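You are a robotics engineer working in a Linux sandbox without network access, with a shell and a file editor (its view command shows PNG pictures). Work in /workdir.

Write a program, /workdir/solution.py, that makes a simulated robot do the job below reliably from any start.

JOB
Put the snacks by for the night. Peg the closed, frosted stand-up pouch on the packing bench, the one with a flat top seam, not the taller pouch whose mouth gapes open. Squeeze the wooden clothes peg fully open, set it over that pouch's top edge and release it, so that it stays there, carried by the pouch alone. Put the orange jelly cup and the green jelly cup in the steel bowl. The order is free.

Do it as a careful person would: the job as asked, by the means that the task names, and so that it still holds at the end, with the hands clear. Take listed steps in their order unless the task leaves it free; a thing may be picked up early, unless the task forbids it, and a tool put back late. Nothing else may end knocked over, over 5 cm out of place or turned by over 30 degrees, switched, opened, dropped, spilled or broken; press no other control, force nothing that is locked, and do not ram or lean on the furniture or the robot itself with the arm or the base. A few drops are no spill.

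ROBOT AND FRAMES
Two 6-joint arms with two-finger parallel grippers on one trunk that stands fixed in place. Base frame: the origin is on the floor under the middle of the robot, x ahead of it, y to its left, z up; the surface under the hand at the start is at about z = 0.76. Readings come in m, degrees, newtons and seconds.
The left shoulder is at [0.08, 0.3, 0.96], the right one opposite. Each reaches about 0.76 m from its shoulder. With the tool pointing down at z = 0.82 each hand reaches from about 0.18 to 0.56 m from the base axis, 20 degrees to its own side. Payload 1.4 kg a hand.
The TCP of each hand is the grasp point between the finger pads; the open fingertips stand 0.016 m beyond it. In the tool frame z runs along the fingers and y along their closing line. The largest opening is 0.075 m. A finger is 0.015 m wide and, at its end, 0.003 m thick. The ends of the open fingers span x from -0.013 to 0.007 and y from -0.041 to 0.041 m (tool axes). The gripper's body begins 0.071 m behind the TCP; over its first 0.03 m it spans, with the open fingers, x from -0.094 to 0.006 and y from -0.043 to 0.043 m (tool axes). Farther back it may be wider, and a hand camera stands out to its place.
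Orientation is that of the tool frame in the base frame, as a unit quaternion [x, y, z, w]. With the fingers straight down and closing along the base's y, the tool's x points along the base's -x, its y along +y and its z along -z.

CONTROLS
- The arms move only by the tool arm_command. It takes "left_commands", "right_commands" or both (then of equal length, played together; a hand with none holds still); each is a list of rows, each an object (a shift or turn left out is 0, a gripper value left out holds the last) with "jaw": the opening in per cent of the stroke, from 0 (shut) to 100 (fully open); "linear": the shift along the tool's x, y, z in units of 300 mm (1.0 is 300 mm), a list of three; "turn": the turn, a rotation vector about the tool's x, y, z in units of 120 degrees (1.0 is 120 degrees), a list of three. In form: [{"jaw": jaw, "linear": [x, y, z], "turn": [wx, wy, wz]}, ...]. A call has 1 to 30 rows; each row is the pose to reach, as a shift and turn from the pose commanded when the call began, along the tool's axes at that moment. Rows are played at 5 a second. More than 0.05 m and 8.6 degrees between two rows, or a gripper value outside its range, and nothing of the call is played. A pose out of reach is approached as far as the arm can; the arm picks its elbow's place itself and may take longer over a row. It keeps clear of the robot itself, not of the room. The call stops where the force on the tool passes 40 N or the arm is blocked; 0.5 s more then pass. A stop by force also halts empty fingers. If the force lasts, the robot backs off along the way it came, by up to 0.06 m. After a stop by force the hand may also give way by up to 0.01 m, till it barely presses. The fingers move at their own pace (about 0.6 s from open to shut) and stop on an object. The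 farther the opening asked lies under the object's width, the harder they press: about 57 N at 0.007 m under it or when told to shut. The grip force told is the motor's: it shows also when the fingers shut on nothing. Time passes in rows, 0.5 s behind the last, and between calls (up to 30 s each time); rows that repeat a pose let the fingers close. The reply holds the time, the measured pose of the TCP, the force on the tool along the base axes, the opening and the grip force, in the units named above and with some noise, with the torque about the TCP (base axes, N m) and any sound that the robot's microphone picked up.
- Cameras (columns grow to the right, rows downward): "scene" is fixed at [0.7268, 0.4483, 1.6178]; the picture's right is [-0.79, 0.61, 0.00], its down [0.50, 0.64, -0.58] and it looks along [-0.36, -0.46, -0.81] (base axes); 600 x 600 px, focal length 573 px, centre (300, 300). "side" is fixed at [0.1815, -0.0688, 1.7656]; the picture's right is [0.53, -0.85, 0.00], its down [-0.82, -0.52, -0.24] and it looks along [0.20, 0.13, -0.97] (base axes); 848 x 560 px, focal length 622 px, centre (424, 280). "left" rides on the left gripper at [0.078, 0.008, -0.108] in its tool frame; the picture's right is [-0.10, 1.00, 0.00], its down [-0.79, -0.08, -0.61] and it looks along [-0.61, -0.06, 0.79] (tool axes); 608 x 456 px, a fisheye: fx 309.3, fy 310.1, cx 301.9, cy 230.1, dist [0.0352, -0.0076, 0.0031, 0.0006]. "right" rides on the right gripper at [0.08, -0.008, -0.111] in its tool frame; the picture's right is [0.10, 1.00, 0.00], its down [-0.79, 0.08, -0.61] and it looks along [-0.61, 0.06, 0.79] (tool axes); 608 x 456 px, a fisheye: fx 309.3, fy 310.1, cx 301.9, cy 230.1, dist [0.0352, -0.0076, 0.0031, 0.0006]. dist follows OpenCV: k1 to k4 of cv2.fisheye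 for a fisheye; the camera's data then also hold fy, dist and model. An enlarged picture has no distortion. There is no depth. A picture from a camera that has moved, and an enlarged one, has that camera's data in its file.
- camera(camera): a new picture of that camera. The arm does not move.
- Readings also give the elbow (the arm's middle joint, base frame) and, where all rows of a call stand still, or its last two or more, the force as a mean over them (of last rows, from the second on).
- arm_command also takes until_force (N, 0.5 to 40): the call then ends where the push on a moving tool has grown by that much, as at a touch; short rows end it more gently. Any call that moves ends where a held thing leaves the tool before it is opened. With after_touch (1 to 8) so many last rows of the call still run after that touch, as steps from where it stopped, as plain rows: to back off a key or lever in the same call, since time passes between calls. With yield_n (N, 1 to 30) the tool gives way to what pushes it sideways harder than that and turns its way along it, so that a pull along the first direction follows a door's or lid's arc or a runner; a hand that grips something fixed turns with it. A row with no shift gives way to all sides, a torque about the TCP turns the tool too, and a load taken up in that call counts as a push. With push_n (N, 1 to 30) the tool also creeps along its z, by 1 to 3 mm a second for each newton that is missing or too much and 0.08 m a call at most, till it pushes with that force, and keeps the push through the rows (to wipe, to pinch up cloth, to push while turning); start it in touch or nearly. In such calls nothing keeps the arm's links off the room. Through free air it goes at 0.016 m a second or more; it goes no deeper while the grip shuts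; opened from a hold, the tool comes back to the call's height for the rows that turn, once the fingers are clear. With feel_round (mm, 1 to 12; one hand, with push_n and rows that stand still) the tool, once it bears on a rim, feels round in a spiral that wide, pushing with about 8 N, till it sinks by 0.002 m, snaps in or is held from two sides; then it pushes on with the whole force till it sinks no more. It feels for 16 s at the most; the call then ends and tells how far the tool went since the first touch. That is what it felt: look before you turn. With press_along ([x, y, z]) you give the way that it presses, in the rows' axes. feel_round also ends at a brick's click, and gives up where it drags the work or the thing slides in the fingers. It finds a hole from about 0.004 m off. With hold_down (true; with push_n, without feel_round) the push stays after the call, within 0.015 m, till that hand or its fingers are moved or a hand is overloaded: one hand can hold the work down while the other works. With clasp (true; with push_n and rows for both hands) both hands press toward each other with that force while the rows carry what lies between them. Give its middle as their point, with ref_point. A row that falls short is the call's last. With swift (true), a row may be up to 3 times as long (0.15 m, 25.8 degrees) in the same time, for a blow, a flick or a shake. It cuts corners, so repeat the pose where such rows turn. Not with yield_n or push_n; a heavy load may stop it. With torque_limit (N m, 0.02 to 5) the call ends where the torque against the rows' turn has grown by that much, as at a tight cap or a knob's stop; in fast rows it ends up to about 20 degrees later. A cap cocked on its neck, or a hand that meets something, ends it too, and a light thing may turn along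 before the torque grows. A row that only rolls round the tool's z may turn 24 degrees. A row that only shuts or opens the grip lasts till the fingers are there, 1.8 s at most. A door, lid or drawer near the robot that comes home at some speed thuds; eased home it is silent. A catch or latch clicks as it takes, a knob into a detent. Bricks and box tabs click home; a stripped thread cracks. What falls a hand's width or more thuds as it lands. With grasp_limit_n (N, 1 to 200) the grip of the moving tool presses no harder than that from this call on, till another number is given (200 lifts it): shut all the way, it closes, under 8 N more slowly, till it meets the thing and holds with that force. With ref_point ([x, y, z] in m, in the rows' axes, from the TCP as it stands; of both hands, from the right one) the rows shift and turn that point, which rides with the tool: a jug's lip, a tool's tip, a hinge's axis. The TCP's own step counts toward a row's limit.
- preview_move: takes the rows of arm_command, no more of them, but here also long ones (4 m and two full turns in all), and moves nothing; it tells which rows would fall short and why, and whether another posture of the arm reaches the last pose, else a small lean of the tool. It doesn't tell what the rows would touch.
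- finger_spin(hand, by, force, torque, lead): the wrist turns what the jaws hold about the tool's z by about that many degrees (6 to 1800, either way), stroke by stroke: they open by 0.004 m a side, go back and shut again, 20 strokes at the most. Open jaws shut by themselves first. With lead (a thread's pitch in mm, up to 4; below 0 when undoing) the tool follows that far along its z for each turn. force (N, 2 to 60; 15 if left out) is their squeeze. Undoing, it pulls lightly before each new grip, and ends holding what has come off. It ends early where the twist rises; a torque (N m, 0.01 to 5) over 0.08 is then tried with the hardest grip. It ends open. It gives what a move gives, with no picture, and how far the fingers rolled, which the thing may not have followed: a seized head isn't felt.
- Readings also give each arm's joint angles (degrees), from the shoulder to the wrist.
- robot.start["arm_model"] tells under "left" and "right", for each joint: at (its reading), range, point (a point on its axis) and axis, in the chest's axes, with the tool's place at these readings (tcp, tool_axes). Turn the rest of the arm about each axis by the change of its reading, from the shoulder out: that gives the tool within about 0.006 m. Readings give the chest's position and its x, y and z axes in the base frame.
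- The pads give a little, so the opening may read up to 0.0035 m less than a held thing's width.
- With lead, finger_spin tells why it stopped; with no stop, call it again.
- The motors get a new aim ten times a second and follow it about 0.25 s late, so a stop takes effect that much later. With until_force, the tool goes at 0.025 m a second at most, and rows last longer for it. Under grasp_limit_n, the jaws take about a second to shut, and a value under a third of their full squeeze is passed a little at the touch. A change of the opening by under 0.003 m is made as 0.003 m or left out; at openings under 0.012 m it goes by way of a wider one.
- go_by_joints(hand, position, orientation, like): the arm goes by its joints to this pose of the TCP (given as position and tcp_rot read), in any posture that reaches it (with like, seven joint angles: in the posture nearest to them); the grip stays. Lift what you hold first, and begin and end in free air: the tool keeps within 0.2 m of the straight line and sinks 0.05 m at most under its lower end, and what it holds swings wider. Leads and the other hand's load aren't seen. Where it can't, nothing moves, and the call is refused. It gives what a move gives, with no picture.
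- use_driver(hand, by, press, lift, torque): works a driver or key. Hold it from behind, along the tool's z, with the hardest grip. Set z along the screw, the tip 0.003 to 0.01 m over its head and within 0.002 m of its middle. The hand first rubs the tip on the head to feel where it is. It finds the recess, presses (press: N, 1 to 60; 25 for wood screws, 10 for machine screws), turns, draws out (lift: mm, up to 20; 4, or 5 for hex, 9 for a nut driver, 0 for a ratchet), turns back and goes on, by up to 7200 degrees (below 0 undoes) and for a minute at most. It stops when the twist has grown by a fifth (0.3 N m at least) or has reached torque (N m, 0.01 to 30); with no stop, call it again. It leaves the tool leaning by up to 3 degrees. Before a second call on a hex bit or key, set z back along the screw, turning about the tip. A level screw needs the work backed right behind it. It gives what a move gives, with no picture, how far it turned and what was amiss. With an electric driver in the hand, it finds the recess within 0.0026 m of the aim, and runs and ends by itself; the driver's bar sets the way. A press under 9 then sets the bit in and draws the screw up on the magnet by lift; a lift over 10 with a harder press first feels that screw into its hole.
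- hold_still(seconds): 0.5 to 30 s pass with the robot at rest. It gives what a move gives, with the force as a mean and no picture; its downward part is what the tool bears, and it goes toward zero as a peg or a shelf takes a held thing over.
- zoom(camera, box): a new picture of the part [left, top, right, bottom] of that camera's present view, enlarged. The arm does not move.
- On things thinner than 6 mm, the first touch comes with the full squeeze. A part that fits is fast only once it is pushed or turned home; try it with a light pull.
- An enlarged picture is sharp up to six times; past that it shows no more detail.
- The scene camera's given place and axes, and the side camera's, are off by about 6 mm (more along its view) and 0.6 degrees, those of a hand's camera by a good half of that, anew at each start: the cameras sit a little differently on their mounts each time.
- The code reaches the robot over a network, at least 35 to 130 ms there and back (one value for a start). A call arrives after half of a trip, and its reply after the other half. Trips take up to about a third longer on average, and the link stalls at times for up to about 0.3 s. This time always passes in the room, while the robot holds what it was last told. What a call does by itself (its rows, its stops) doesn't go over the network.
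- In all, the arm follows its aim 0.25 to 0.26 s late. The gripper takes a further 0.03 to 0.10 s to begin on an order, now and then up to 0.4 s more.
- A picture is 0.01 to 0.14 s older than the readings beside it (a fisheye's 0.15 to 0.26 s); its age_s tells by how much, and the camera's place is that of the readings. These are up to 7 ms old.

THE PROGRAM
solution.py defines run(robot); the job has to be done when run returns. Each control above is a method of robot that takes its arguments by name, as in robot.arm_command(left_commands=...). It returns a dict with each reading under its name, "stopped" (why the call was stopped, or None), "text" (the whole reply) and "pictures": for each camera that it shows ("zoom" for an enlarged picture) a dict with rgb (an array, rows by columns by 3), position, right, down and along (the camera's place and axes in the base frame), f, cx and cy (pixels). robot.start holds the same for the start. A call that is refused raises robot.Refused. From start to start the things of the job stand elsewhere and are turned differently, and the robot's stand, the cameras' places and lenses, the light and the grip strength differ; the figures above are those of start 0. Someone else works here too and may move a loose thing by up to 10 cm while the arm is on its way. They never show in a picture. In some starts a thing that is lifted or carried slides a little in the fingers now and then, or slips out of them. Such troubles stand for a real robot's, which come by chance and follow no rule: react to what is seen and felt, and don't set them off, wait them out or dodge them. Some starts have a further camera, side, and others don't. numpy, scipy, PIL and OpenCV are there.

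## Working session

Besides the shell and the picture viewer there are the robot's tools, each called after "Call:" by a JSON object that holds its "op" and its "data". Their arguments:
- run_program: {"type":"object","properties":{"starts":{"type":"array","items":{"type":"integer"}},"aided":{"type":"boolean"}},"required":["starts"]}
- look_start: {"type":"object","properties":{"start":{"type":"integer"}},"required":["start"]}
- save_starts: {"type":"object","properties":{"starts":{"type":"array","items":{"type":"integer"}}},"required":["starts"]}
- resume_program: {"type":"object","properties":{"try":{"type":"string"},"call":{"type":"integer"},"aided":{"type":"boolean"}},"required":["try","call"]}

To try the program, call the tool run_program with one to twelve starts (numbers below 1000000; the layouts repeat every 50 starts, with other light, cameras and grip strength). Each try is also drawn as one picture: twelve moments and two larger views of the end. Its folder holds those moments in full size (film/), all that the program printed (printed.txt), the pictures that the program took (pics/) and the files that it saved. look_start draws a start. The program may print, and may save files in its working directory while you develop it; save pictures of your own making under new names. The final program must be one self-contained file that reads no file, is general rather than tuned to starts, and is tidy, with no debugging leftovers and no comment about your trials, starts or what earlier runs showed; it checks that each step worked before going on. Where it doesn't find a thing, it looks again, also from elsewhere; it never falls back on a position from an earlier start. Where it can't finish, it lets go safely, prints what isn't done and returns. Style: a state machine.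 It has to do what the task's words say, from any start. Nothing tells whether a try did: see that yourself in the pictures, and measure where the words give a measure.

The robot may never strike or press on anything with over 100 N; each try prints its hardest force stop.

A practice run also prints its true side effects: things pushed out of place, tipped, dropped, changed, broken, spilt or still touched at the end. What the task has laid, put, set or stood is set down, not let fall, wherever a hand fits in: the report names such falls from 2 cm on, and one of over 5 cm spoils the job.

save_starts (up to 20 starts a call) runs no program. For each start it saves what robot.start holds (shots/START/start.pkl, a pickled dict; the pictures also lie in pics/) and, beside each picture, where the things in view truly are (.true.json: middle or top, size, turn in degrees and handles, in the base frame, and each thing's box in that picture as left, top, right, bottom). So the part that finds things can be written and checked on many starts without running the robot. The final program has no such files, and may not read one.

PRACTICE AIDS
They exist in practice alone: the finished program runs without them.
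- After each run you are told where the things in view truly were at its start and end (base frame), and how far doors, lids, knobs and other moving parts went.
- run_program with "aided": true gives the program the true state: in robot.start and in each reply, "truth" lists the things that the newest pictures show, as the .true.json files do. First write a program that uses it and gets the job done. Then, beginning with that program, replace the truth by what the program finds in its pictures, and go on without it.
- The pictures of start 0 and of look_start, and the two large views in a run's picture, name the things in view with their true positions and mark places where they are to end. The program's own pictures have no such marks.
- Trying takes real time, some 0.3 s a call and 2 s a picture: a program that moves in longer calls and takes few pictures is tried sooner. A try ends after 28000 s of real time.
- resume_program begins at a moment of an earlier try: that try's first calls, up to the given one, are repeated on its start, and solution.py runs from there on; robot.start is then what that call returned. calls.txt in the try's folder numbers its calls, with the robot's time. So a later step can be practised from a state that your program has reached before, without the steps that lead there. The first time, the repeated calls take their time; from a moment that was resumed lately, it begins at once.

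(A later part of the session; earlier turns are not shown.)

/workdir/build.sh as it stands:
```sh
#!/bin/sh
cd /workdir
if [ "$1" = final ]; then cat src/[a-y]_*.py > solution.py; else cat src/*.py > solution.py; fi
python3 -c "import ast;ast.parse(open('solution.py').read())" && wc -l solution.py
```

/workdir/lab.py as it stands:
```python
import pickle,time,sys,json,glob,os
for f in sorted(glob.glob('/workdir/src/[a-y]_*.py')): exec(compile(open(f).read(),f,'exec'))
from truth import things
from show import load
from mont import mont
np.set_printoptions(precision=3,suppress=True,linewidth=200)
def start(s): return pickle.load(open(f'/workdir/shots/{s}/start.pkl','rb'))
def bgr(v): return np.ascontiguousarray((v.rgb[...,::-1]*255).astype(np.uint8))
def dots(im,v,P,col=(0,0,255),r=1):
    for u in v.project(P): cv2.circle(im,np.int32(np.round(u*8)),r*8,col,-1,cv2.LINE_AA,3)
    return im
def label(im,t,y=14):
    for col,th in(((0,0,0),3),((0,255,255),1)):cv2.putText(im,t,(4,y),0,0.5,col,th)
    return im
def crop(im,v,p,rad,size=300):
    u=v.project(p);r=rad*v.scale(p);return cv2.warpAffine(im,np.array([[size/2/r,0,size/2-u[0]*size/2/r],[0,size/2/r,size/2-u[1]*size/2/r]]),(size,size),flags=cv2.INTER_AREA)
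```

```bash
cd /workdir && cat src/z_debug.py; cat t17.py; cat ed.py; cat t12.py
```

```text
# ---- development hooks
import functools, pickle, time as _time, traceback
np.set_printoptions(precision=1, suppress=True, linewidth=200)
_S = dict(n=0, truth=None, link=None, pic=0)
def _true(name):
    key = dict(green='jelly cup', orange='jelly cup', peg='clothes peg', pouch='green wafer roll pouch', bowl='steel mixing bowl')[name]
    return [t for t in (_S['truth'] or []) if t['name'] == key]
class _Spy:
    def __init__(s, r): s.r = r; s.start = r.start; s.Refused = r.Refused
    def __getattr__(s, k):
        f = getattr(s.r, k)
        def g(**kw):
            o = f(**kw); _S['n'] += 1
            if 'truth' in o and o.get('pictures'): _S['truth'] = o['truth']
            if o.get('pictures'): _S['cam'] = kw['camera']
            if o.get('stopped'): print('   STOP', o['stopped'])
            if 'sound' in o.get('text', '') or 'heard' in o.get('text', ''): print('   SOUND', [l for l in o['text'].split('\n') if 'sound' in l or 'heard' in l])
            return o
        return g
def _wrap_fit(fname, pieces, name):
    f = globals()[fname]
    def g(view, *a, **k):
        place, q = f(view, *a, **k)
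        nm = a[0] if name is None else name
        cam = _S.get('cam'); txt = ''
        T = _true(nm)
        if T and 'yaw' in T[0]:
            t = min(T, key=lambda t: norm(np.array(t['centre']) - at(place)))
            dz = dict(green=0.011, orange=0.011, peg=-0.003, pouch=-0.0245, bowl=-0.045)[nm]
            txt = f" err {(at(place) + [0, 0, dz] - t['centre']) * 1000} yaw {(heading(place) - t['yaw'] + 180) % 360 - 180:.1f} ttilt {t['tilt']}"
        if cam in ('left', 'right'):
            txt += f" intool {at(inverse(_S['link'].arms[cam].tool) @ place) * 1000} up {place[2, :3] * 57.3}"
        _S['pic'] += 1
        print(f"  [{_S['n']}] #{_S['pic']} {cam} {nm} q={q:.2f} at {at(place) * 1000}{txt}")
        if cam not in ('left', 'right') and q > 0.8: return place, q
        im = np.ascontiguousarray((view.rgb[..., ::-1] * 255).astype(np.uint8))
        P = pieces(a, k)
        pts = carry(place, outline(view, P, place, 0.0015 if nm != 'bowl' else 0.008) if P else np.r_[ROLL_ENDS, grid(np.linspace(-.065, .065, 40), [0], [SEAM_TOP]).T])
        for u in view.project(pts).clip(-5000, 5000): cv2.circle(im, np.int32(np.round(u * 8)), 10, (0, 0, 255), -1, cv2.LINE_AA, 3)
        cv2.imwrite(f"fit{_S['pic']:03d}_{cam}_{nm}_{q:.2f}.jpg", im)
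        if cam in ('left', 'right') or q < 0.6:
            pickle.dump(dict(f=fname, data=view.data, frame=view.frame, gain=_S['link'].gains[cam], a=a, k=k, out=(place, q), truth=T, tool=_S['link'].arms[cam].tool if cam in ('left', 'right') else None), open(f"fit{_S['pic']:03d}.pkl", 'wb'))
        return place, q
    globals()[fname] = g
_wrap_fit('fit_cup', lambda a, k: CUP, None)
_wrap_fit('fit_peg', lambda a, k: peg_slats(a[2] if len(a) > 2 else 0), 'peg')
_wrap_fit('fit_bowl', lambda a, k: [circle(BOWL_RIM, count=72)], 'bowl')
_wrap_fit('fit_pouch', lambda a, k: None, 'pouch')
def _wrap(cls, name, after=None):
    f = getattr(cls, name)
    @functools.wraps(f)
    def g(s, *a, **k):
        if after is None: print(f"[{_S['n']}] t={s.link.readings['time']} {name.upper()} {s.todo} {s.arm and s.arm.name}")
        o = f(s, *a, **k)
        if after: print(f"  [{_S['n']}] {name}", after(s, a, o))
        return o
    setattr(cls, name, g)
for _n in ('prepare', 'choose', 'inspect', 'take', 'relay', 'put_in_bowl', 'hand_over', 'hover', 'feel_edge', 'straddle', 'let_go', 'check_peg', 'recover', 'search'):
    if hasattr(Job, _n): _wrap(Job, _n)
_wrap(Arm, 'grip', lambda s, a, o: f"{s.name} {a} -> {o} F={s.link.readings[s.name + '_grasp_force']}")
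_wrap(Arm, 'line', lambda s, a, o: f"{s.name} left {untwist(inverse(s.tool) @ a[0]) * [1000, 1000, 1000, 1, 1, 1]} F={s.link.readings[s.name + '_contact_force']} w={s.width}")
_wrap(Job, 'calibrate', lambda s, a, o: s.link.offsets[a[0].name] * 1000)
_wrap(Job, 'lower', lambda s, a, o: f'{np.array(a) * 1000} -> {o[0] * 1000:.1f} {o[1]}')
_wrap(Job, 'choose_taker', lambda s, a, o: f'{s.taker.name} {s.slant}')
for _n in ('into_bowl', 'onto_bench', 'vantage'): _wrap(Planner, _n, lambda s, a, o: f'{a[0].name} {o[0]:.2f}')
def _mouth(s, a, o):
    txt = f"{(at(o) - [0, 0, SEAM_TOP]) * 1000} tip {o[Y, X] * 57.3:.1f} lean {o[X, X] * 57.3:.1f} skew {o[Y, Y] * 57.3:.1f} w={a[0].width}"
    j, p = [t for t in _S['truth'] or [] if t['name'] == 'clothes peg jaw'], _true('pouch')
    if j and p and 'yaw' in p[0]:
        F = shift(*p[0]['centre']) @ turn(Z, p[0]['yaw'])
        if F[:3, X] @ s.pouch[:3, X] < 0: F = F @ turn(Z, 180)
        tv = carry(inverse(F), [j[0]['pivot']])[0] - [0, 0, 0.116]
        ev = at(o @ inverse(MOUTH)) - [0, 0, SEAM_TOP + 0.036]
        txt += f" | pivot est {ev * 1000} true {tv * 1000} jaw {j[0]['now']} ptilt {p[0]['tilt']}"
    elif p: txt += ' SOFT' * ('yaw' not in p[0])
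    return txt
_wrap(Job, 'see_mouth', _mouth)
_wrap(Arm, 'creep', lambda s, a, o: f"rise {a[1] * 1000:.1f} across {a[3] * 1000:.1f} F={s.link.readings[s.name + '_contact_force']}")
_fe = fork_evidence
def fork_evidence(v, p):
    o = _fe(v, p); print(f'  fork {o:.3f}'); return o
def run(robot):
    import io, contextlib
    with open('log.txt', 'w', buffering=1) as log, contextlib.redirect_stdout(log):
        job = Job(_Spy(robot)); _S['link'] = job.link
        if os.environ.get('X') or os.path.exists('/workdir/todo.txt'): job.todo = open('/workdir/todo.txt').read().split()
        try: job.run()
        except Exception: traceback.print_exc(file=log)
    L = open('log.txt').read().split('\n')
    print('\n'.join(l[:150] for l in L if l and not l.startswith(('[', '  [', '  fork', '   SOUND')))[-500:])
import os
from t12 import *
class R: Refused = KeyError
for s in range(20):
    L, P = setup(s); t0 = time.time()
    J = Job.__new__(Job); J.plan, J.places, J.arms = P, P.places, L.arms
    o = f'{s:2}'
    for c in CUPS:
        J.task = c; a, t = J.choose_grasp(); g = inverse(t) @ P.places[c]; a.held = Held(c, g); del P.places[c]
        m, w = P.into_bowl(a, g); o += f' {c[0]}:{a.name[0]} {m:.1f}'
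        if a is not J.bowl_arm() and m < -2.5:
            m, t = P.onto_bench(a, lambda p: J.direct_grasp(p)[1]); P.places[c] = settle(c, t @ g); a.held = None
            a, t = J.choose_grasp(); g = inverse(t) @ P.places[c]; a.held = Held(c, g); del P.places[c]
            m, w = P.into_bowl(a, g); o += f' relay>{a.name[0]} {m:.1f}'
        a.held = None
        if w is not None:
            cp = w[0] @ g; o += f'(h{(at(cp @ shift(z=.008))[Z] - .771) * 1000:.0f} t{np.degrees(np.arccos(cp[2, 2])):.0f})'; P.places[c] = settle(c, cp)
    J.task = 'peg'; J.choose_taker(); o += f' | {J.taker.name[0]}{J.slant}'; p0 = P.places['peg']
    for roll in (0, 90):
        P.places['peg'] = settle('peg', p0 @ turn(X, roll))
        for k in range(3):
            a, t = J.choose_grasp(); g = inverse(t) @ P.places['peg']; a.held = Held('peg', g); del P.places['peg']
            if a is not J.taker and leans_off(g):
                try: p = P.meeting(a, J.taker, tail_grip(J.slant))[1]; o += f' meet z{at(p)[2]:.2f}'
                except Setback: o += ' NO MEET'
                a.held = None; break
            m, t = P.onto_bench(a, lambda p: J.direct_grasp(p)[1]); P.places['peg'] = settle('peg', t @ g); a.held = None; o += f' relay({a.name[0]})'
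        o += ' |'
    print(o, round(time.time() - t0, 1))
def sub(path, old, new, count=1):
    path = f'/workdir/src/{path}'
    s = open(path).read()
    assert old in s, (path, old[:70])
    open(path, 'w').write(s.replace(old, new, count))
def between(path, a, b, new):
    path = f'/workdir/src/{path}'
    s = open(path).read()
    i = s.index(a); j = s.index(b, i + 1)
    open(path, 'w').write(s[:i] + new + s[j:])
A, B, C, D, E, G = 'a_geometry.py', 'b_vision.py', 'c_arm.py', 'd_plan.py', 'e_job.py', 'z_debug.py'
from lab import *
def setup(s):
    class R: pass
    R.start=start(s);L=Link(R);P=Planner(L.arms);T=things(s);cups=sorted(T['jelly cup'],key=lambda t:t['centre'][1])
    tf=lambda t,z:shift(*t['centre'][:2],z)@turn(Z,t['yaw'])
    P.places=dict(green=tf(cups[0],BENCH),orange=tf(cups[1],BENCH),peg=tf(T['clothes peg'][0],BENCH+.006),pouch=tf(T['green wafer roll pouch'][0],BENCH+ROLLS_HEIGHT),bowl=tf(T['steel mixing bowl'][0],.85),sealer=shift(*T['heat sealer'][0]['centre'][:2],.8))
    P.map_bench(View(R.start['pictures']['scene'],L.gains['scene']))
    L.readings=dict(L.readings)
    for n,a in L.arms.items():
        t=a.frames(HOME)[-1];L.readings[n+'_position']=at(t);L.readings[n+'_tcp_rot']=Rotation.from_matrix(t[:3,:3]).as_quat()
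    return L,P
if __name__=='__main__':
  for s in range(20):
    L,P=setup(s);t0=time.time();o=f'{s:2} '
    for c in CUPS:
        o+=c[0]+':'
        for a in L.arms.values():
            m,t=P.grasp(a,c);o+=f'{m:5.1f}'
            if np.isfinite(m):
                g=inverse(t)@P.places[c];a.held=Held(c,g);m2,w=P.into_bowl(a,g);a.held=None
                o+=f'/{m2:4.1f}'
                if np.isfinite(m2): cp=w[0]@g;o+=f'(h{(at(cp@shift(z=.008))[Z]-.771)*1000:.0f} t{np.degrees(np.arccos(cp[2,2])):.0f})'
    for c in CUPS: del P.places[c]
    o+=' | peg'+''.join(f'{P.grasp(a,"peg")[0]:5.1f}' for a in L.arms.values())+' |'

    print(o,round(time.time()-t0,1))
```

```bash
cd /workdir && rm -f todo.txt && ./build.sh
```

```text
1597 solution.py
```

Call:
{"op": "run_program", "data": {"starts": [0,2], "aided": true}}

```text
start 0: the program ran to its end; ended at 265 s after 259 calls; force stops 0; side effects: none; picture: runs/052_start0/film.png
truly, at the start (base frame, m): clothes peg jaw middle [0.34, 0.041, 0.769], turned to -0.0 degrees (shut 0.0, open 12.0); clothes peg middle [0.34, 0.036, 0.763], turned 86.0 degrees; green wafer roll pouch middle [0.479, 0.111, 0.84], turned -2.0 degrees; jelly cup middle [0.464, 0.33, 0.771], turned -63.0 degrees; steel mixing bowl middle [0.628, -0.046, 0.805], turned 6.0 degrees; jelly cup middle [0.389, -0.115, 0.771], turned -42.0 degrees; sealer timer dial middle [0.561, -0.365, 0.791], turned to 0.0 degrees (shut 0.0, open 240.0); memo pad middle [0.579, 0.33, 0.764], turned -110.0 degrees; clear wrapper middle [0.621, 0.361, 0.76], its own corners [[0.588, 0.399, 0.76], [0.58, 0.33, 0.76], [0.655, 0.322, 0.76], [0.662, 0.391, 0.76]], 100% lying open; sealer arm middle [0.713, -0.37, 0.902], turned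 to -0.0 degrees (shut 0.0, open 20.0); heat sealer middle [0.73, -0.37, 0.809], turned -90.0 degrees; tea carton flap middle [0.727, 0.212, 0.768], turned to 52.0 degrees (shut 0.0, open 88.0); foil tea packet middle [0.795, 0.217, 0.77], turned 94.0 degrees; tea carton middle [0.793, 0.217, 0.772], turned 94.0 degrees
truly, at the end (base frame, m): clothes peg jaw middle [0.473, 0.109, 0.949], turned to 7.2 degrees (shut 0.0, open 12.0); clothes peg middle [0.474, 0.115, 0.953], turned 162.0 degrees; green wafer roll pouch middle [0.479, 0.11, 0.84], turned -5.0 degrees; jelly cup middle [0.464, 0.33, 0.771], turned -63.0 degrees; steel mixing bowl middle [0.628, -0.046, 0.805], turned 6.0 degrees; jelly cup middle [0.619, -0.029, 0.775], turned -51.0 degrees; sealer timer dial middle [0.561, -0.365, 0.791], turned to 0.0 degrees (shut 0.0, open 240.0); memo pad middle [0.579, 0.33, 0.764], turned -110.0 degrees; sealer arm middle [0.713, -0.37, 0.902], turned to -0.0 degrees (shut 0.0, open 20.0); clear wrapper middle [0.621, 0.361, 0.76], its own corners [[0.588, 0.399, 0.76], [0.58, 0.33, 0.76], [0.655, 0.322, 0.76], [0.662, 0.391, 0.76]], 100% lying open
truly, parts that move: clothes peg jaw turns from 0 (shut) to 12 (open) degrees: -0 at the start, -0 to 12 on the way, 7.2 at the end; sealer timer dial turns from 0 (shut) to 240 (open) degrees: 0 at the start, 0 to 0 on the way, 0 at the end; sealer arm turns from 0 (shut) to 20 (open) degrees: -0 at the start, -0 to -0 on the way, -0 at the end; tea carton flap turns from 0 (shut) to 88 (open) degrees: 52 at the start, 52 to 52 on the way, 52 at the end
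take: the green is not where it was
take: no hand can get at the orange
take: no hand can get at the orange
take: no hand can get at the orange
take: no hand can get at the orange
take: no hand can get at the orange
take: no hand can get at the orange
take: no hand can get at the orange
take: no hand can get at the orange
Not done: the orange jelly cup in the bowl

start 2: the program ran to its end; ended at 282 s after 247 calls; force stops 0; side effects: green pouch tipped; green pouch was pushed out of place; picture: runs/052_start2/film.png
truly, at the start (base frame, m): clothes peg jaw middle [0.345, -0.034, 0.769], turned to -0.0 degrees (shut 0.0, open 12.0); clothes peg middle [0.346, -0.039, 0.763], turned 107.0 degrees; green wafer roll pouch middle [0.472, 0.147, 0.84], turned -160.0 degrees; jelly cup middle [0.359, 0.264, 0.771], turned -56.0 degrees; steel mixing bowl middle [0.7, -0.151, 0.805], turned -155.0 degrees; jelly cup middle [0.453, -0.053, 0.771], turned -3.0 degrees; memo pad middle [0.579, 0.28, 0.764], turned -110.0 degrees; sealer timer dial middle [0.561, -0.415, 0.791], turned to 0.0 degrees (shut 0.0, open 240.0); clear wrapper middle [0.621, 0.311, 0.76], its own corners [[0.588, 0.349, 0.76], [0.58, 0.28, 0.76], [0.655, 0.272, 0.76], [0.662, 0.341, 0.76]], 100% lying open; sealer arm middle [0.713, -0.42, 0.902], turned to -0.0 degrees (shut 0.0, open 20.0); heat sealer middle [0.73, -0.42, 0.809], turned -90.0 degrees; tea carton flap middle [0.727, 0.162, 0.768], turned to 52.0 degrees (shut 0.0, open 88.0); foil tea packet middle [0.795, 0.167, 0.77], turned 94.0 degrees; tea carton middle [0.793, 0.167, 0.772], turned 94.0 degrees
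truly, at the end (base frame, m): clothes peg jaw middle [0.345, -0.034, 0.769], turned to -0.0 degrees (shut 0.0, open 12.0); clothes peg middle [0.346, -0.039, 0.763], turned 107.0 degrees; green wafer roll pouch middle [0.511, 0.038, 0.781]; jelly cup middle [0.705, -0.119, 0.78], turned -120.0 degrees; steel mixing bowl middle [0.7, -0.151, 0.805], turned -155.0 degrees; jelly cup middle [0.711, -0.166, 0.775], turned -11.0 degrees; sealer timer dial middle [0.561, -0.415, 0.791], turned to 0.0 degrees (shut 0.0, open 240.0); memo pad middle [0.579, 0.28, 0.764], turned -110.0 degrees; clear wrapper middle [0.621, 0.311, 0.76], its own corners [[0.588, 0.349, 0.76], [0.58, 0.28, 0.76], [0.655, 0.272, 0.76], [0.662, 0.341, 0.76]], 100% lying open; sealer arm middle [0.713, -0.42, 0.902], turned to -0.0 degrees (shut 0.0, open 20.0)
truly, parts that move: clothes peg jaw turns from 0 (shut) to 12 (open) degrees: -0 at the start, -0 to -0 on the way, -0 at the end; sealer timer dial turns from 0 (shut) to 240 (open) degrees: 0 at the start, 0 to 0 on the way, 0 at the end; sealer arm turns from 0 (shut) to 20 (open) degrees: -0 at the start, -0 to -0 on the way, -0 at the end; tea carton flap turns from 0 (shut) to 88 (open) degrees: 52 at the start, 52 to 52 on the way, 52 at the end
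take: the peg is not where it was
take: the peg is not where it was
take: the peg is not where it was
take: the peg is not where it was
take: the peg is not where it was
take: the peg is not where it was
take: the peg is not where it was
take: the peg is not where it was
Not done: the peg on the closed pouch
```

```bash
cd /workdir/runs/052_start0 && ls | head -80 | tr '\n' ' '; cut -c1-210 log.txt | head -120
```

```text
calls.txt film film.png fit001.pkl fit001_right_bowl_0.97.jpg fit002.pkl fit002_right_bowl_0.91.jpg fit013.pkl fit013_right_green_0.95.jpg fit014.pkl fit014_right_green_0.00.jpg fit015.pkl fit015_right_green_0.90.jpg fit026.pkl fit026_right_green_0.99.jpg fit027.pkl fit027_right_green_0.96.jpg fit028.pkl fit028_right_green_0.96.jpg fit029.pkl fit029_right_green_0.86.jpg fit030.pkl fit030_right_green_0.85.jpg fit031.pkl fit031_right_green_0.87.jpg fit032.pkl fit032_right_green_0.88.jpg fit033.pkl fit033_right_bowl_0.90.jpg fit106_side_bowl_0.72.jpg fit110.pkl fit110_right_peg_0.75.jpg fit111.pkl fit111_right_peg_0.79.jpg fit112.pkl fit112_right_peg_0.86.jpg fit113.pkl fit113_right_peg_1.00.jpg fit114.pkl fit114_right_peg_1.00.jpg fit115.pkl fit115_right_peg_0.99.jpg fit116.pkl fit116_right_peg_1.00.jpg fit117.pkl fit117_right_peg_0.98.jpg fit118.pkl fit118_right_peg_1.00.jpg fit119.pkl fit119_left_peg_0.95.jpg fit120.pkl fit120_left_peg_0.96.jpg fit121.pkl fit121_left_peg_0.95.jpg fit122.pkl fit122_left_peg_0.96.jpg fit123.pkl fit123_left_peg_0.95.jpg fit127.pkl fit127_left_peg_0.58.jpg fit128.pkl fit128_left_pouch_1.00.jpg fit129.pkl fit129_left_peg_0.55.jpg fit130.pkl fit130_left_peg_0.75.jpg fit131.pkl fit131_left_pouch_0.94.jpg fit132.pkl fit132_left_peg_0.73.jpg fit133.pkl fit133_left_peg_0.78.jpg fit134.pkl fit134_left_pouch_1.00.jpg fit135.pkl fit135_left_peg_0.76.jpg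 fit136.pkl fit136_left_pouch_1.00.jpg fit137.pkl fit137_left_peg_0.78.jpg [0] t=0.0 PREPARE ['green', 'orange', 'peg'] None
  [1] calibrate [ 7.1 -1.1 -9. ]
  [3] calibrate [-0.6  0.4  0.8]
  [4] #1 right bowl q=0.97 at [624.4 -46.6 852.4] err [-3.6 -0.6  2.4] yaw -6.2 ttilt 0 intool [-172.   300.2  262.9] up [-0.1 -0.7 57.3]
  [4] #2 right bowl q=0.91 at [626.9 -38.7 844.8] err [-1.1  7.3 -5.2] yaw -6.1 ttilt 0 intool [-171.7  308.4  270.7] up [ 0.5 -0.2 57.3]
[4] t=5.5 CHOOSE ['green', 'orange', 'peg'] None
  [5] #3 side bowl q=0.97 at [624.2 -46.6 852.7] err [-3.8 -0.6  2.7] yaw -6.4 ttilt 0
  [6] #4 side pouch q=1.00 at [475.3 109.2 864. ] err [-3.7 -1.8 -0.5] yaw 0.2 ttilt 0
  [7] #5 side green q=1.00 at [ 387.7 -117.8  760.2] err [-1.3 -2.8  0.2] yaw 42.0 ttilt 0
  [8] #6 side orange q=0.90 at [458.8 328.2 759.2] err [-5.2 -1.8 -0.8] yaw 63.1 ttilt 0
  [9] #7 side peg q=0.99 at [338.1  33.  764.1] err [-1.9 -3.  -1.9] yaw 0.4 ttilt 0
[9] t=5.5 INSPECT ['green', 'orange', 'peg'] None
  [9] vantage left -0.48
  [9] vantage right -0.23
  [11] #8 side bowl q=0.91 at [623.8 -46.8 853.2] err [-4.2 -0.8  3.2] yaw -6.4 ttilt 0
  [12] #9 side pouch q=1.00 at [475.4 109.3 863.7] err [-3.6 -1.7 -0.8] yaw 0.2 ttilt 0
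  [13] #10 side green q=1.00 at [ 387.8 -117.8  760. ] err [-1.2 -2.8  0. ] yaw 42.0 ttilt 0
  [14] #11 side orange q=0.90 at [458.8 328.1 759.4] err [-5.2 -1.9 -0.6] yaw 63.3 ttilt 0
  [15] #12 side peg q=0.99 at [338.1  33.  764.1] err [-1.9 -3.  -1.9] yaw 0.4 ttilt 0
  [17] #13 right green q=0.95 at [ 379.9 -121.   756.6] err [-9.1 -6.  -3.4] yaw 42.2 ttilt 0 intool [ 44.5   2.3 212.7] up [-2.5 -0.9 57.2]
[17] t=10.5 TAKE ['green', 'orange', 'peg'] right
  [18] grip right (0.052,) -> 0.052 F=0.0
  [20] #14 right green q=0.00 at [ 379.9 -121.   760. ] err [ 0.9 66.  -1. ] yaw 38.2 ttilt 0 intool [ 1.1 -0.6 69.3] up [ 0.   0.  57.3]
  [20] #15 right green q=0.90 at [ 384.  -163.9  753.5] err [ 5.  23.1 -7.5] yaw 38.5 ttilt 0 intool [ 19.9 -39.9  69.3] up [-0.4 -0.3 57.3]
take: the green is not where it was
[20] t=16.6 RECOVER ['green', 'orange', 'peg'] right
[21] t=20.1 CHOOSE ['green', 'orange', 'peg'] right
  [22] #16 side bowl q=0.96 at [616.3 -49.8 852.7] err [-11.7  -3.8   2.7] yaw -6.3 ttilt 0
  [23] #17 side pouch q=1.00 at [467.1 106.  864.7] err [-11.9  -5.    0.2] yaw 0.2 ttilt 0
  [24] #18 side green q=1.00 at [ 369.4 -197.   760.3] err [-8.6 -6.   0.3] yaw 38.5 ttilt 0
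  [25] #19 side orange q=0.90 at [450.9 325.1 759.1] err [-13.1  -4.9  -0.9] yaw 63.1 ttilt 0
  [26] #20 side peg q=0.99 at [330.2  29.9 763.9] err [-9.8 -6.1 -2.1] yaw 0.4 ttilt 0
[26] t=20.1 INSPECT ['green', 'orange', 'peg'] right
  [26] vantage left -0.56
  [26] vantage right -0.19
  [28] #21 side bowl q=0.96 at [616.3 -49.8 852.7] err [-11.7  -3.8   2.7] yaw -6.2 ttilt 0
  [29] #22 side pouch q=1.00 at [467.2 106.  864.6] err [-11.8  -5.    0.1] yaw 0.1 ttilt 0
  [30] #23 side green q=1.00 at [ 369.5 -197.1  759.8] err [-8.5 -6.1 -0.2] yaw 38.0 ttilt 0
  [31] #24 side orange q=0.89 at [451.  325.1 759.1] err [-13.   -4.9  -0.9] yaw 63.0 ttilt 0
  [32] #25 side peg q=0.99 at [330.2  29.9 763.8] err [-9.8 -6.1 -2.2] yaw 0.4 ttilt 0
  [34] #26 right green q=0.99 at [ 367.8 -193.   757. ] err [-10.2  -2.   -3. ] yaw 37.8 ttilt 0 intool [ 37.3   5.9 212.6] up [-2.7 -0.4 57.2]
[34] t=24.7 TAKE ['green', 'orange', 'peg'] right
  [35] grip right (0.052,) -> 0.052 F=0.0
  [37] #27 right green q=0.96 at [ 377.2 -193.7  751.6] err [-0.8 -2.7 -8.4] yaw 38.0 ttilt 0 intool [-4.  -3.7 81.8] up [-1.1 -0.7 57.3]
  [37] #28 right green q=0.96 at [ 377.2 -193.7  751.6] err [-0.8 -2.7 -8.4] yaw 38.0 ttilt 0 intool [-4.  -3.7 81.8] up [-1.1 -0.7 57.3]
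  [38] line right left [-4.  -0.3 -0.9  0.  -0.5  0.3] F=[-3.7, 0.2, 1.3] w=0.052
  [39] line right left [ 1.  -0.1  0.  -0.3  0.1 -0.4] F=[-0.4, 0.5, -2.4] w=0.052
  [40] #29 right green q=0.86 at [ 379.4 -194.1  752.6] err [ 1.4 -3.1 -7.4] yaw 36.4 ttilt 0 intool [ 2.6 -1.1 42.1] up [-0.9 -0.5 57.3]
  [40] #30 right green q=0.85 at [ 379.4 -194.1  752.6] err [ 1.4 -3.1 -7.4] yaw 39.8 ttilt 0 intool [ 2.6 -1.1 42.1] up [-1.  -0.5 57.3]
  [41] line right left [ 0.9  0.1  1.   0.1 -0.2  0.4] F=[-3.7, -0.2, 1.5] w=0.052
  [42] #31 right green q=0.87 at [ 380.1 -194.2  753.3] err [ 2.1 -3.2 -6.7] yaw 36.2 ttilt 0 intool [ 3.6 -0.3 22.9] up [-1.  -0.6 57.3]
  [42] #32 right green q=0.88 at [ 380.1 -194.2  753.3] err [ 2.1 -3.2 -6.7] yaw 36.2 ttilt 0 intool [ 3.6 -0.3 22.9] up [-1.  -0.6 57.3]
  [43] grip right (0, 18) -> 0.0267 F=16.5
  [44] line right left [-3.5  0.3 -1.5 -0.  -0.6 -0. ] F=[0.1, 0.1, -0.9] w=0.0267
[44] t=40.6 PUT_IN_BOWL ['green', 'orange', 'peg'] right
  [44] into_bowl right -2.22
  [46] #33 right bowl q=0.90 at [629.4 -48.5 842.6] err [ 1.4 -2.5 -7.4] yaw -6.0 ttilt 0 intool [ -0.  -32.1  69.8] up [-1.9 -1.5 57.2]
  [46] into_bowl right -2.21
  [48] line right left [-2.7  0.1 -1.3 -0.1 -0.4 -0.2] F=[-1.5, -0.9, 0.4] w=0.0267
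  [49] line right left [-2.4  2.7 -2.6 -0.2 -0.3  0.3] F=[-9.8, -3.9, 0.4] w=0.0267
  [50] line right left [ 1.5 -2.4  0.8 -0.   0.1  0.2] F=[0.0, 0.0, -0.7] w=0.0267
  [51] line right left [ 0.7 -0.   1.2  0.3  0.3 -0.4] F=[4.3, 2.6, 1.2] w=0.0267
  [52] grip right (0.044,) -> 0.0437 F=0.0
  [53] line right left [-5.   1.  -4.5 -0.1 -0.7  0.4] F=[4.7, 1.9, -0.9] w=0.0437
  [54] line right left [ 3.3  0.6  0.5  0.   0.6 -0.1] F=[0.2, -0.2, -2.1] w=0.0437
  [55] line right left [-0.9 -0.7  0.2  0.2 -0.  -0.2] F=[2.0, 0.4, -1.3] w=0.0437
[56] t=64.0 CHOOSE ['green', 'orange', 'peg'] right
  [57] #34 side bowl q=0.96 at [629.6 -47.4 852.8] err [ 1.6 -1.4  2.8] yaw -6.3 ttilt 0
  [58] #35 side pouch q=1.00 at [480.6 108.4 864.4] err [ 1.6 -2.6 -0.1] yaw 0.2 ttilt 0
  [59] #36 side orange q=0.90 at [464.2 327.4 759.2] err [ 0.2 -2.6 -0.8] yaw 63.1 ttilt 0
  [60] #37 side peg q=0.99 at [343.5  32.3 763.7] err [ 3.5 -3.7 -2.3] yaw 0.4 ttilt 0
[60] t=64.0 CHOOSE ['orange', 'peg'] right
  [61] #38 side bowl q=0.96 at [629.5 -47.3 852.9] err [ 1.5 -1.3  2.9] yaw -6.2 ttilt 0
  [62] #39 side pouch q=1.00 at [480.6 108.5 864.1] err [ 1.6 -2.5 -0.4] yaw 0.2 ttilt 0
  [63] #40 side orange q=0.89 at [464.2 327.4 759.3] err [ 0.2 -2.6 -0.7] yaw 63.1 ttilt 0
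  [64] #41 side peg q=0.99 at [343.5  32.3 763.7] err [ 3.5 -3.7 -2.3] yaw 0.4 ttilt 0
[64] t=64.0 INSPECT ['orange', 'peg'] right
  [64] vantage left -0.20
  [64] vantage right -1.77
  [66] #42 side bowl q=0.97 at [629.6 -47.3 852.7] err [ 1.6 -1.3  2.7] yaw -6.3 ttilt 0
  [67] #43 side pouch q=1.00 at [480.7 108.5 863.9] err [ 1.7 -2.5 -0.6] yaw 0.1 ttilt 0
  [68] #44 side orange q=0.89 at [464.1 327.3 759.5] err [ 0.1 -2.7 -0.5] yaw 62.7 ttilt 0
  [69] #45 side peg q=0.99 at [343.6  32.3 763.5] err [ 3.6 -3.7 -2.5] yaw 0.4 ttilt 0
[70] t=69.9 TAKE ['orange', 'peg'] left
take: no hand can get at the orange
[70] t=69.9 RECOVER ['orange', 'peg'] left
[71] t=73.7 CHOOSE ['orange', 'peg'] left
  [72] #46 side bowl q=0.96 at [629.6 -47.4 852.7] err [ 1.6 -1.4  2.7] yaw -6.3 ttilt 0
  [73] #47 side pouch q=1.00 at [480.6 108.4 864.2] err [ 1.6 -2.6 -0.3] yaw 0.2 ttilt 0
  [74] #48 side orange q=0.89 at [464.2 327.4 759.2] err [ 0.2 -2.6 -0.8] yaw 63.1 ttilt 0
  [75] #49 side peg q=0.99 at [343.5  32.3 763.6] err [ 3.5 -3.7 -2.4] yaw 0.4 ttilt 0
[75] t=73.7 INSPECT ['orange', 'peg'] left
  [75] vantage left -0.19
  [75] vantage right -1.77
  [77] #50 side bowl q=0.97 at [629.6 -47.3 852.8] err [ 1.6 -1.3  2.8] yaw -6.4 ttilt 0
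  [78] #51 side pouch q=1.00 at [480.7 108.5 863.9] err [ 1.7 -2.5 -0.6] yaw 0.1 ttilt 0
  [79] #52 side orange q=0.90 at [464.2 327.4 759.3] err [ 0.2 -2.6 -0.7] yaw 63.2 ttilt 0
  [80] #53 side peg q=0.98 at [343.6  32.3 763.5] err [ 3.6 -3.7 -2.5] yaw 0.4 ttilt 0
[81] t=77.7 TAKE ['orange', 'peg'] left
take: no hand can get at the orange
[81] t=77.7 RECOVER ['orange', 'peg'] left
[82] t=82.0 CHOOSE ['orange', 'peg'] left
  [83] #54 side bowl q=0.97 at [629.5 -47.4 852.9] err [ 1.5 -1.4  2.9] yaw -6.4 ttilt 0
  [84] #55 side pouch q=1.00 at [480.7 108.5 864.1] err [ 1.7 -2.5 -0.4] yaw 0.2 ttilt 0
  [85] #56 side orange q=0.90 at [464.3 327.5 759.1] err [ 0.3 -2.5 -0.9] yaw 63.1 ttilt 0
  [86] #57 side peg q=0.99 at [343.5  32.2 763.8] err [ 3.5 -3.8 -2.2] yaw 0.4 ttilt 0
[86] t=82.0 INSPECT ['orange', 'peg'] left
  [86] vantage left -0.19
  [86] vantage right -1.77
  [88] #58 side bowl q=0.96 at [629.6 -47.3 852.9] err [ 1.6 -1.3  2.9] yaw -6.4 ttilt 0
  [89] #59 side pouch q=1.00 at [480.7 108.5 863.9] err [ 1.7 -2.5 -0.6] yaw 0.1 ttilt 0
  [90] #60 side orange q=0.90 at [464.2 327.4 759.2] err [ 0.2 -2.6 -0.8] yaw 63.6 ttilt 0
  [91] #61 side peg q=0.99 at [343.5  32.3 763.6] err [ 3.5 -3.7 -2.4] yaw 0.4 ttilt 0
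[92] t=85.9 TAKE ['orange', 'peg'] left
take: no hand can get at the orange
[92] t=85.9 RECOVER ['orange', 'peg'] left
[93] t=90.0 CHOOSE ['orange', 'peg'] left
  [94] #62 side bowl q=0.97 at [629.5 -47.3 852.9] err [ 1.5 -1.3  2.9] yaw -6.4 ttilt 0
  [95] #63 side pouch q=1.00 at [480.7 108.5 863.9] err [ 1.7 -2.5 -0.6] yaw 0.2 ttilt 0
  [96] #64 side orange q=0.89 at [464.3 327.5 759.1] err [ 0.3 -2.5 -0.9] yaw 63.0 ttilt 0
```

View /workdir/runs/052_start2/film.png

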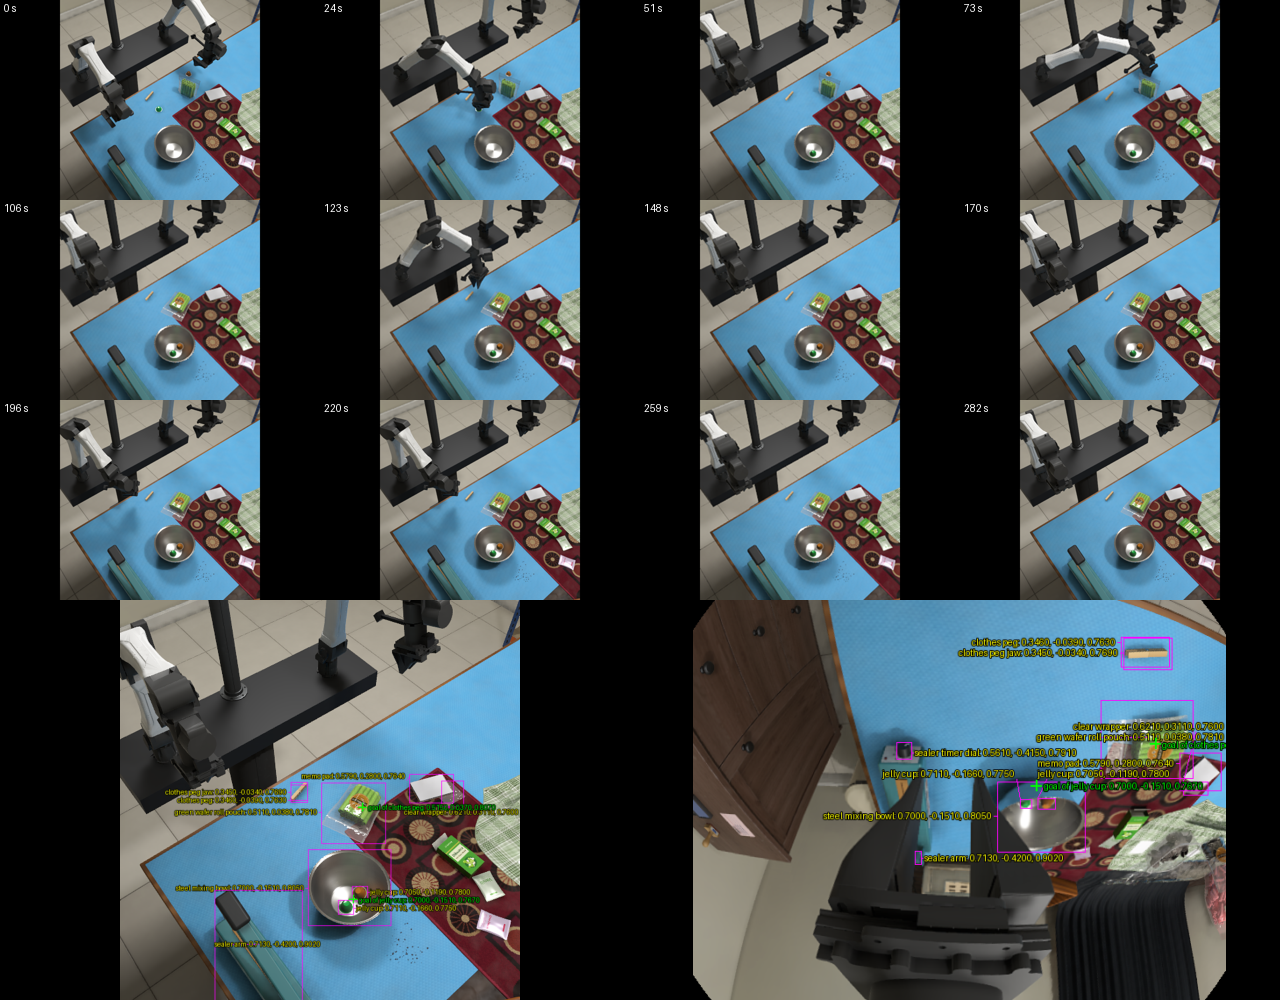

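```bash
cd /workdir/runs/052_start2 && grep -v " scene " log.txt | cut -c1-190 | sed -n 1,110p; grep -n "scene pouch" log.txt | cut -c1-150 | head -20
```

```text
[0] t=0.0 PREPARE ['green', 'orange', 'peg'] None
  [1] calibrate [ 3.1 -0.9 -2. ]
  [3] calibrate [ 3.2  4.1 -2.3]
  [4] #1 right bowl q=1.00 at [ 698.5 -155.7  848.7] err [-1.5 -4.7 -1.3] yaw 154.4 ttilt 0 intool [-250.5  194.5  290.8] up [-0.3 -0.6 57.3]
  [4] #2 right bowl q=0.99 at [ 694.8 -163.8  850.3] err [ -5.2 -12.8   0.3] yaw 155.9 ttilt 0 intool [-248.   186.1  288.4] up [-1.   0.1 57.3]
[4] t=5.5 CHOOSE ['green', 'orange', 'peg'] None
  [5] #3 side bowl q=1.00 at [ 698.4 -155.7  849. ] err [-1.6 -4.7 -1. ] yaw 155.1 ttilt 0
  [6] #4 side pouch q=1.00 at [470.9 141.  868.2] err [-1.1 -6.   3.7] yaw -0.5 ttilt 0
  [7] #5 side green q=1.00 at [451.9 -58.  759.2] err [-1.1 -5.  -0.8] yaw 3.3 ttilt 0
  [8] #6 side orange q=0.96 at [358.2 258.4 760.1] err [-0.8 -5.6  0.1] yaw 56.4 ttilt 0
  [9] #7 side peg q=1.00 at [344.3 -44.2 766.3] err [-1.7 -5.2  0.3] yaw -0.8 ttilt 0
[9] t=5.5 INSPECT ['green', 'orange', 'peg'] None
  [9] vantage left -0.44
  [9] vantage right -0.34
  [11] #8 side bowl q=0.90 at [ 697.5 -155.9  850.5] err [-2.5 -4.9  0.5] yaw 154.5 ttilt 0
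  [12] #9 side pouch q=1.00 at [470.9 141.  867.9] err [-1.1 -6.   3.4] yaw -0.5 ttilt 0
  [13] #10 side green q=1.00 at [451.9 -58.  759.4] err [-1.1 -5.  -0.6] yaw 2.2 ttilt 0
  [14] #11 side orange q=0.96 at [358.1 258.3 760.2] err [-0.9 -5.7  0.2] yaw 56.0 ttilt 0
  [15] #12 side peg q=0.94 at [343.9 -44.2 765.4] err [-2.1 -5.2 -0.6] yaw -1.3 ttilt 0
  [17] #13 right green q=0.96 at [460.9 -39.3 762.8] err [ 7.9 13.7  2.8] yaw 2.8 ttilt 0 intool [ 23.7  19.  214.5] up [ 3.7  3.7 57.1]
[17] t=11.1 TAKE ['green', 'orange', 'peg'] right
  [18] grip right (0.052,) -> 0.052 F=0.0
  [20] #14 right green q=0.98 at [454.4 -41.9 761.9] err [ 1.4 11.1  1.9] yaw 2.6 ttilt 0 intool [13.9  0.1 72.6] up [ 2.9  3.5 57.1]
  [20] #15 right green q=0.99 at [454.4 -41.9 761.9] err [ 1.4 11.1  1.9] yaw 2.6 ttilt 0 intool [13.9  0.1 72.6] up [ 2.9  3.5 57.1]
  [21] line right left [-1.2 -0.3 -0.6 -0.2 -0.  -0.3] F=[-1.6, -0.9, 2.0] w=0.052
  [22] #16 right green q=0.84 at [453.6 -42.9 762.1] err [ 0.6 10.1  2.1] yaw 2.1 ttilt 0 intool [ 1.3  0.1 41.3] up [ 3.1  3.  57.1]
  [22] #17 right green q=0.84 at [453.6 -42.9 762.1] err [ 0.6 10.1  2.1] yaw 2.1 ttilt 0 intool [ 1.3  0.1 41.3] up [ 3.1  3.  57.1]
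  [23] line right left [-1.   0.8  1.1 -0.  -0.2  0. ] F=[-4.4, -2.2, 1.2] w=0.052
  [24] #18 right green q=0.83 at [454.6 -44.7 761.4] err [1.6 8.3 1.4] yaw 1.6 ttilt 0 intool [ 0.6 -0.9 24.4] up [ 3.7  3.7 57.1]
  [24] #19 right green q=0.83 at [454.6 -44.7 761.4] err [1.6 8.3 1.4] yaw 1.6 ttilt 0 intool [ 0.6 -0.9 24.4] up [ 3.7  3.7 57.1]
  [25] grip right (0, 18) -> 0.0264 F=15.3
  [26] line right left [-5.6 -0.  -4.9 -0.1 -1.   0.1] F=[1.5, -0.1, -1.9] w=0.0264
[26] t=25.8 PUT_IN_BOWL ['green', 'orange', 'peg'] right
  [26] into_bowl right -3.24
  [28] #20 right bowl q=0.74 at [ 704.3 -149.3  862.2] err [ 4.3  1.7 12.2] yaw 154.1 ttilt 0 intool [ 5.  14.5 53.1] up [ 4.8  3.  57. ]
  [28] into_bowl right -3.64
  [30] line right left [ 1.  -0.2  1.5  0.2  0.3 -0.2] F=[-2.8, -1.6, 0.5] w=0.0261
  [31] line right left [-1.1  0.4 -0.3  0.1 -0.2  0. ] F=[-8.8, -1.7, 0.3] w=0.0261
  [32] line right left [ 4.5 -0.6  2.4 -0.1  0.5  0. ] F=[-10.5, -3.6, 3.3] w=0.0261
  [33] grip right (0.044,) -> 0.0441 F=0.1
  [34] line right left [-8.9 -2.2 -5.8 -0.1 -0.8  0.2] F=[-4.0, -0.9, -1.9] w=0.0441
  [35] line right left [-1.5 -1.2 -1.4  0.2 -0.4  0.1] F=[15.4, 4.1, -1.5] w=0.0441
  [36] line right left [ 0.5  1.6 -1.3 -0.3  0.3 -0.1] F=[1.7, 0.4, -1.9] w=0.0441
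[37] t=51.1 CHOOSE ['green', 'orange', 'peg'] right
  [38] #21 side bowl q=1.00 at [ 705.3 -148.7  849. ] err [ 5.3  2.3 -1. ] yaw 154.3 ttilt 0
  [39] #22 side pouch q=1.00 at [477.7 147.8 868.8] err [5.7 0.8 4.3] yaw -0.5 ttilt 0
  [40] #23 side orange q=0.96 at [365.1 265.4 759.6] err [ 6.1  1.4 -0.4] yaw 56.5 ttilt 0
  [41] #24 side peg q=1.00 at [351.5 -37.1 765.6] err [ 5.5  1.9 -0.4] yaw -0.1 ttilt 0
[41] t=51.1 CHOOSE ['orange', 'peg'] right
  [42] #25 side bowl q=1.00 at [ 705.3 -148.7  848.9] err [ 5.3  2.3 -1.1] yaw 154.3 ttilt 0
  [43] #26 side pouch q=1.00 at [477.8 147.9 868.3] err [5.8 0.9 3.8] yaw -0.5 ttilt 0
  [44] #27 side orange q=0.96 at [365.1 265.4 759.7] err [ 6.1  1.4 -0.3] yaw 56.5 ttilt 0
  [45] #28 side peg q=1.00 at [351.5 -37.1 765.6] err [ 5.5  1.9 -0.4] yaw -0.1 ttilt 0
[45] t=51.1 INSPECT ['orange', 'peg'] right
  [45] vantage left -0.17
  [45] vantage right -0.86
  [47] #29 side bowl q=1.00 at [ 705.3 -148.7  849. ] err [ 5.3  2.3 -1. ] yaw 154.3 ttilt 0
  [48] #30 side pouch q=1.00 at [477.7 147.7 869.3] err [5.7 0.7 4.8] yaw -0.5 ttilt 0
  [49] #31 side orange q=0.96 at [365.  265.4 759.9] err [ 6.   1.4 -0.1] yaw 56.3 ttilt 0
  [50] #32 side peg q=1.00 at [351.4 -37.1 765.6] err [ 5.4  1.9 -0.4] yaw -0.2 ttilt 0
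  [52] #33 right orange q=1.00 at [351.4 284.4 776.9] err [-7.6 20.4 16.9] yaw 57.2 ttilt 0 intool [  8.2  10.7 208.1] up [ 0.1  3.9 57.2]
[52] t=60.4 TAKE ['orange', 'peg'] right
  [53] grip right (0.052,) -> 0.0521 F=0.1
  [55] #34 right orange q=1.00 at [350.7 278.7 772.2] err [-8.3 14.7 12.2] yaw 56.4 ttilt 0 intool [ 8.  -0.6 62.2] up [ 0.1  3.8 57.2]
  [56] line right left [ 0.2 -1.9 -0.4  0.3  0.1 -0.1] F=[-4.4, -9.8, 0.3] w=0.0521
  [57] #35 right orange q=1.00 at [351.4 278.1 771.9] err [-7.6 14.1 11.9] yaw 56.6 ttilt 0 intool [ 6.8 -2.4 41.2] up [ 0.7  4.4 57.1]
  [58] line right left [ 2.1  1.2  0.5 -0.2  0.3  0.3] F=[-4.4, -7.7, 0.3] w=0.0521
  [59] #36 right orange q=0.98 at [354.1 276.5 771.4] err [-4.9 12.5 11.4] yaw 56.1 ttilt 0 intool [ 8.7 -1.3 22.5] up [ 1.1  5.3 57. ]
  [60] line right left [ 5.1 -0.6  2.4 -0.1  0.4  0.1] F=[-0.9, -2.3, 1.3] w=0.0521
  [61] #37 right orange q=0.98 at [354.6 276.4 771.8] err [-4.4 12.4 11.8] yaw 56.9 ttilt 0 intool [10.5 -0.5 24. ] up [ 1.3  5.6 57. ]
  [62] line right left [-0.7 -0.3 -1.3  0.1  0.  -0.3] F=[1.1, 2.4, -0.2] w=0.0521
  [63] grip right (0, 18) -> 0.0264 F=14.3
  [64] line right left [-10.3   2.2  -7.1  -0.2  -1.5  -0.1] F=[2.7, 4.5, -1.0] w=0.0264
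[64] t=77.2 PUT_IN_BOWL ['orange', 'peg'] right
  [64] into_bowl right -3.84
  [67] #38 right bowl q=0.69 at [ 703.  -149.3  859.7] err [3.  1.7 9.7] yaw 154.0 ttilt 0 intool [ -0.4 -50.8  51.1] up [ 3.   1.7 57.2]
  [67] into_bowl right -4.06
  [69] line right left [-1.5  0.4 -0.7 -0.2 -0.1  0. ] F=[-8.6, -1.2, 0.5] w=0.0264
  [70] line right left [ 0.4  1.2  0.6 -0.2 -0.  -0.3] F=[-8.8, -1.8, 1.5] w=0.0264
  [71] line right left [ 2.7 -2.   1.4  0.2  0.1  0.2] F=[-2.5, -0.4, 1.5] w=0.0264
  [72] grip right (0.044,) -> 0.0443 F=0.0
  [73] line right left [-10.1   6.7  -5.   -1.1  -1.3  -0.7] F=[-7.9, -1.0, -1.8] w=0.0445
  [74] line right left [ 3.1 -1.3  1.2 -0.1  0.3  0.2] F=[6.3, 2.4, -1.2] w=0.0445
  [75] line right left [ 2.  -1.9  1.2  0.4  0.  -0. ] F=[9.4, 2.0, -0.5] w=0.0445
[76] t=106.0 CHOOSE ['orange', 'peg'] right
  [77] #39 side bowl q=1.00 at [ 703.3 -148.3  849.3] err [ 3.3  2.7 -0.7] yaw 155.2 ttilt 0
  [78] #40 side pouch q=0.00 at [503.   65.1 864.5]
  [79] #41 side peg q=0.93 at [349.4 -36.7 765.1] err [ 3.4  2.3 -0.9] yaw -0.4 ttilt 0
[82] t=106.0 CHOOSE ['peg'] right
  [83] #44 side bowl q=1.00 at [ 703.4 -148.3  849. ] err [ 3.4  2.7 -1. ] yaw 155.0 ttilt 0
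  [84] #45 side pouch q=0.00 at [501.   71.6 864.5]
  [85] #46 side peg q=0.93 at [349.4 -36.7 765.1] err [ 3.4  2.3 -0.9] yaw -0.4 ttilt 0
[88] t=106.0 INSPECT ['peg'] right
  [88] choose_taker left 30
  [88] vantage left -2.34
  [88] vantage right -1.32
  [90] #49 side bowl q=1.00 at [ 703.4 -148.3  849. ] err [ 3.4  2.7 -1. ] yaw 155.0 ttilt 0
  [91] #50 side pouch q=0.00 at [466.   65.6 864.5]
  [92] #51 side peg q=0.93 at [349.4 -36.7 765.1] err [ 3.4  2.3 -0.9] yaw -0.4 ttilt 0
  [97] #54 right peg q=0.76 at [361.3   3.3 757.7] err [15.3 42.3 -8.3] yaw -1.7 ttilt 0 intool [-25.2  17.6 171.3] up [-0.7  1.4 57.3]
  fork 0.315
  fork -0.315
  fork 0.000
  fork -0.000
[98] t=114.5 TAKE ['peg'] right
  [99] grip right (0.028,) -> 0.0283 F=0.0
  [101] #55 right peg q=0.88 at [443.5  25.7 766. ] err [97.5 64.7  0. ] yaw -1.7 ttilt 0 intool [ 19.4 -82.1  86.3] up [-0.  -0.  57.3]
  [101] #56 right peg q=1.00 at [340.4 -25.1 766. ] err [-5.6 13.9  0. ] yaw -0.3 ttilt 0 intool [42.  27.2 58.8] up [-0.7 -0.7 57.3]
take: the peg is not where it was
[101] t=123.2 RECOVER ['peg'] right
89:  [81] #42 scene pouch q=0.00 at [539.   39.6 864.5]
90:  [82] #43 scene pouch q=0.00 at [801.5 168.4 864.5]
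95:  [87] #47 scene pouch q=0.00 at [555.   57.6 864.5]
96:  [88] #48 scene pouch q=0.00 at [801.4 168.6 864.5]
104:  [94] #52 scene pouch q=0.00 at [539.2  39.6 864.5]
105:  [95] #53 scene pouch q=0.00 at [801.3 168.6 864.5]
121:  [107] #60 scene pouch q=0.00 at [539.   39.6 864.5]
122:  [108] #61 scene pouch q=0.00 at [789.4 154.1 864.5]
130:  [114] #65 scene pouch q=0.00 at [538.9  39.5 864.5]
131:  [115] #66 scene pouch q=0.00 at [801.5 168.4 864.5]
147:  [127] #73 scene pouch q=0.00 at [539.   39.6 864.5]
148:  [128] #74 scene pouch q=0.00 at [801.4 168.6 864.5]
156:  [134] #78 scene pouch q=0.00 at [555.   57.6 864.5]
157:  [135] #79 scene pouch q=0.00 at [801.3 168.6 864.5]
173:  [147] #86 scene pouch q=0.00 at [539.   39.6 864.5]
174:  [148] #87 scene pouch q=0.00 at [801.4 168.6 864.5]
182:  [154] #91 scene pouch q=0.00 at [539.   39.6 864.5]
183:  [155] #92 scene pouch q=0.00 at [789.4 154.1 864.5]
199:  [167] #99 scene pouch q=0.00 at [539.   39.6 864.5]
200:  [168] #100 scene pouch q=0.00 at [801.3 168.6 864.5]
```

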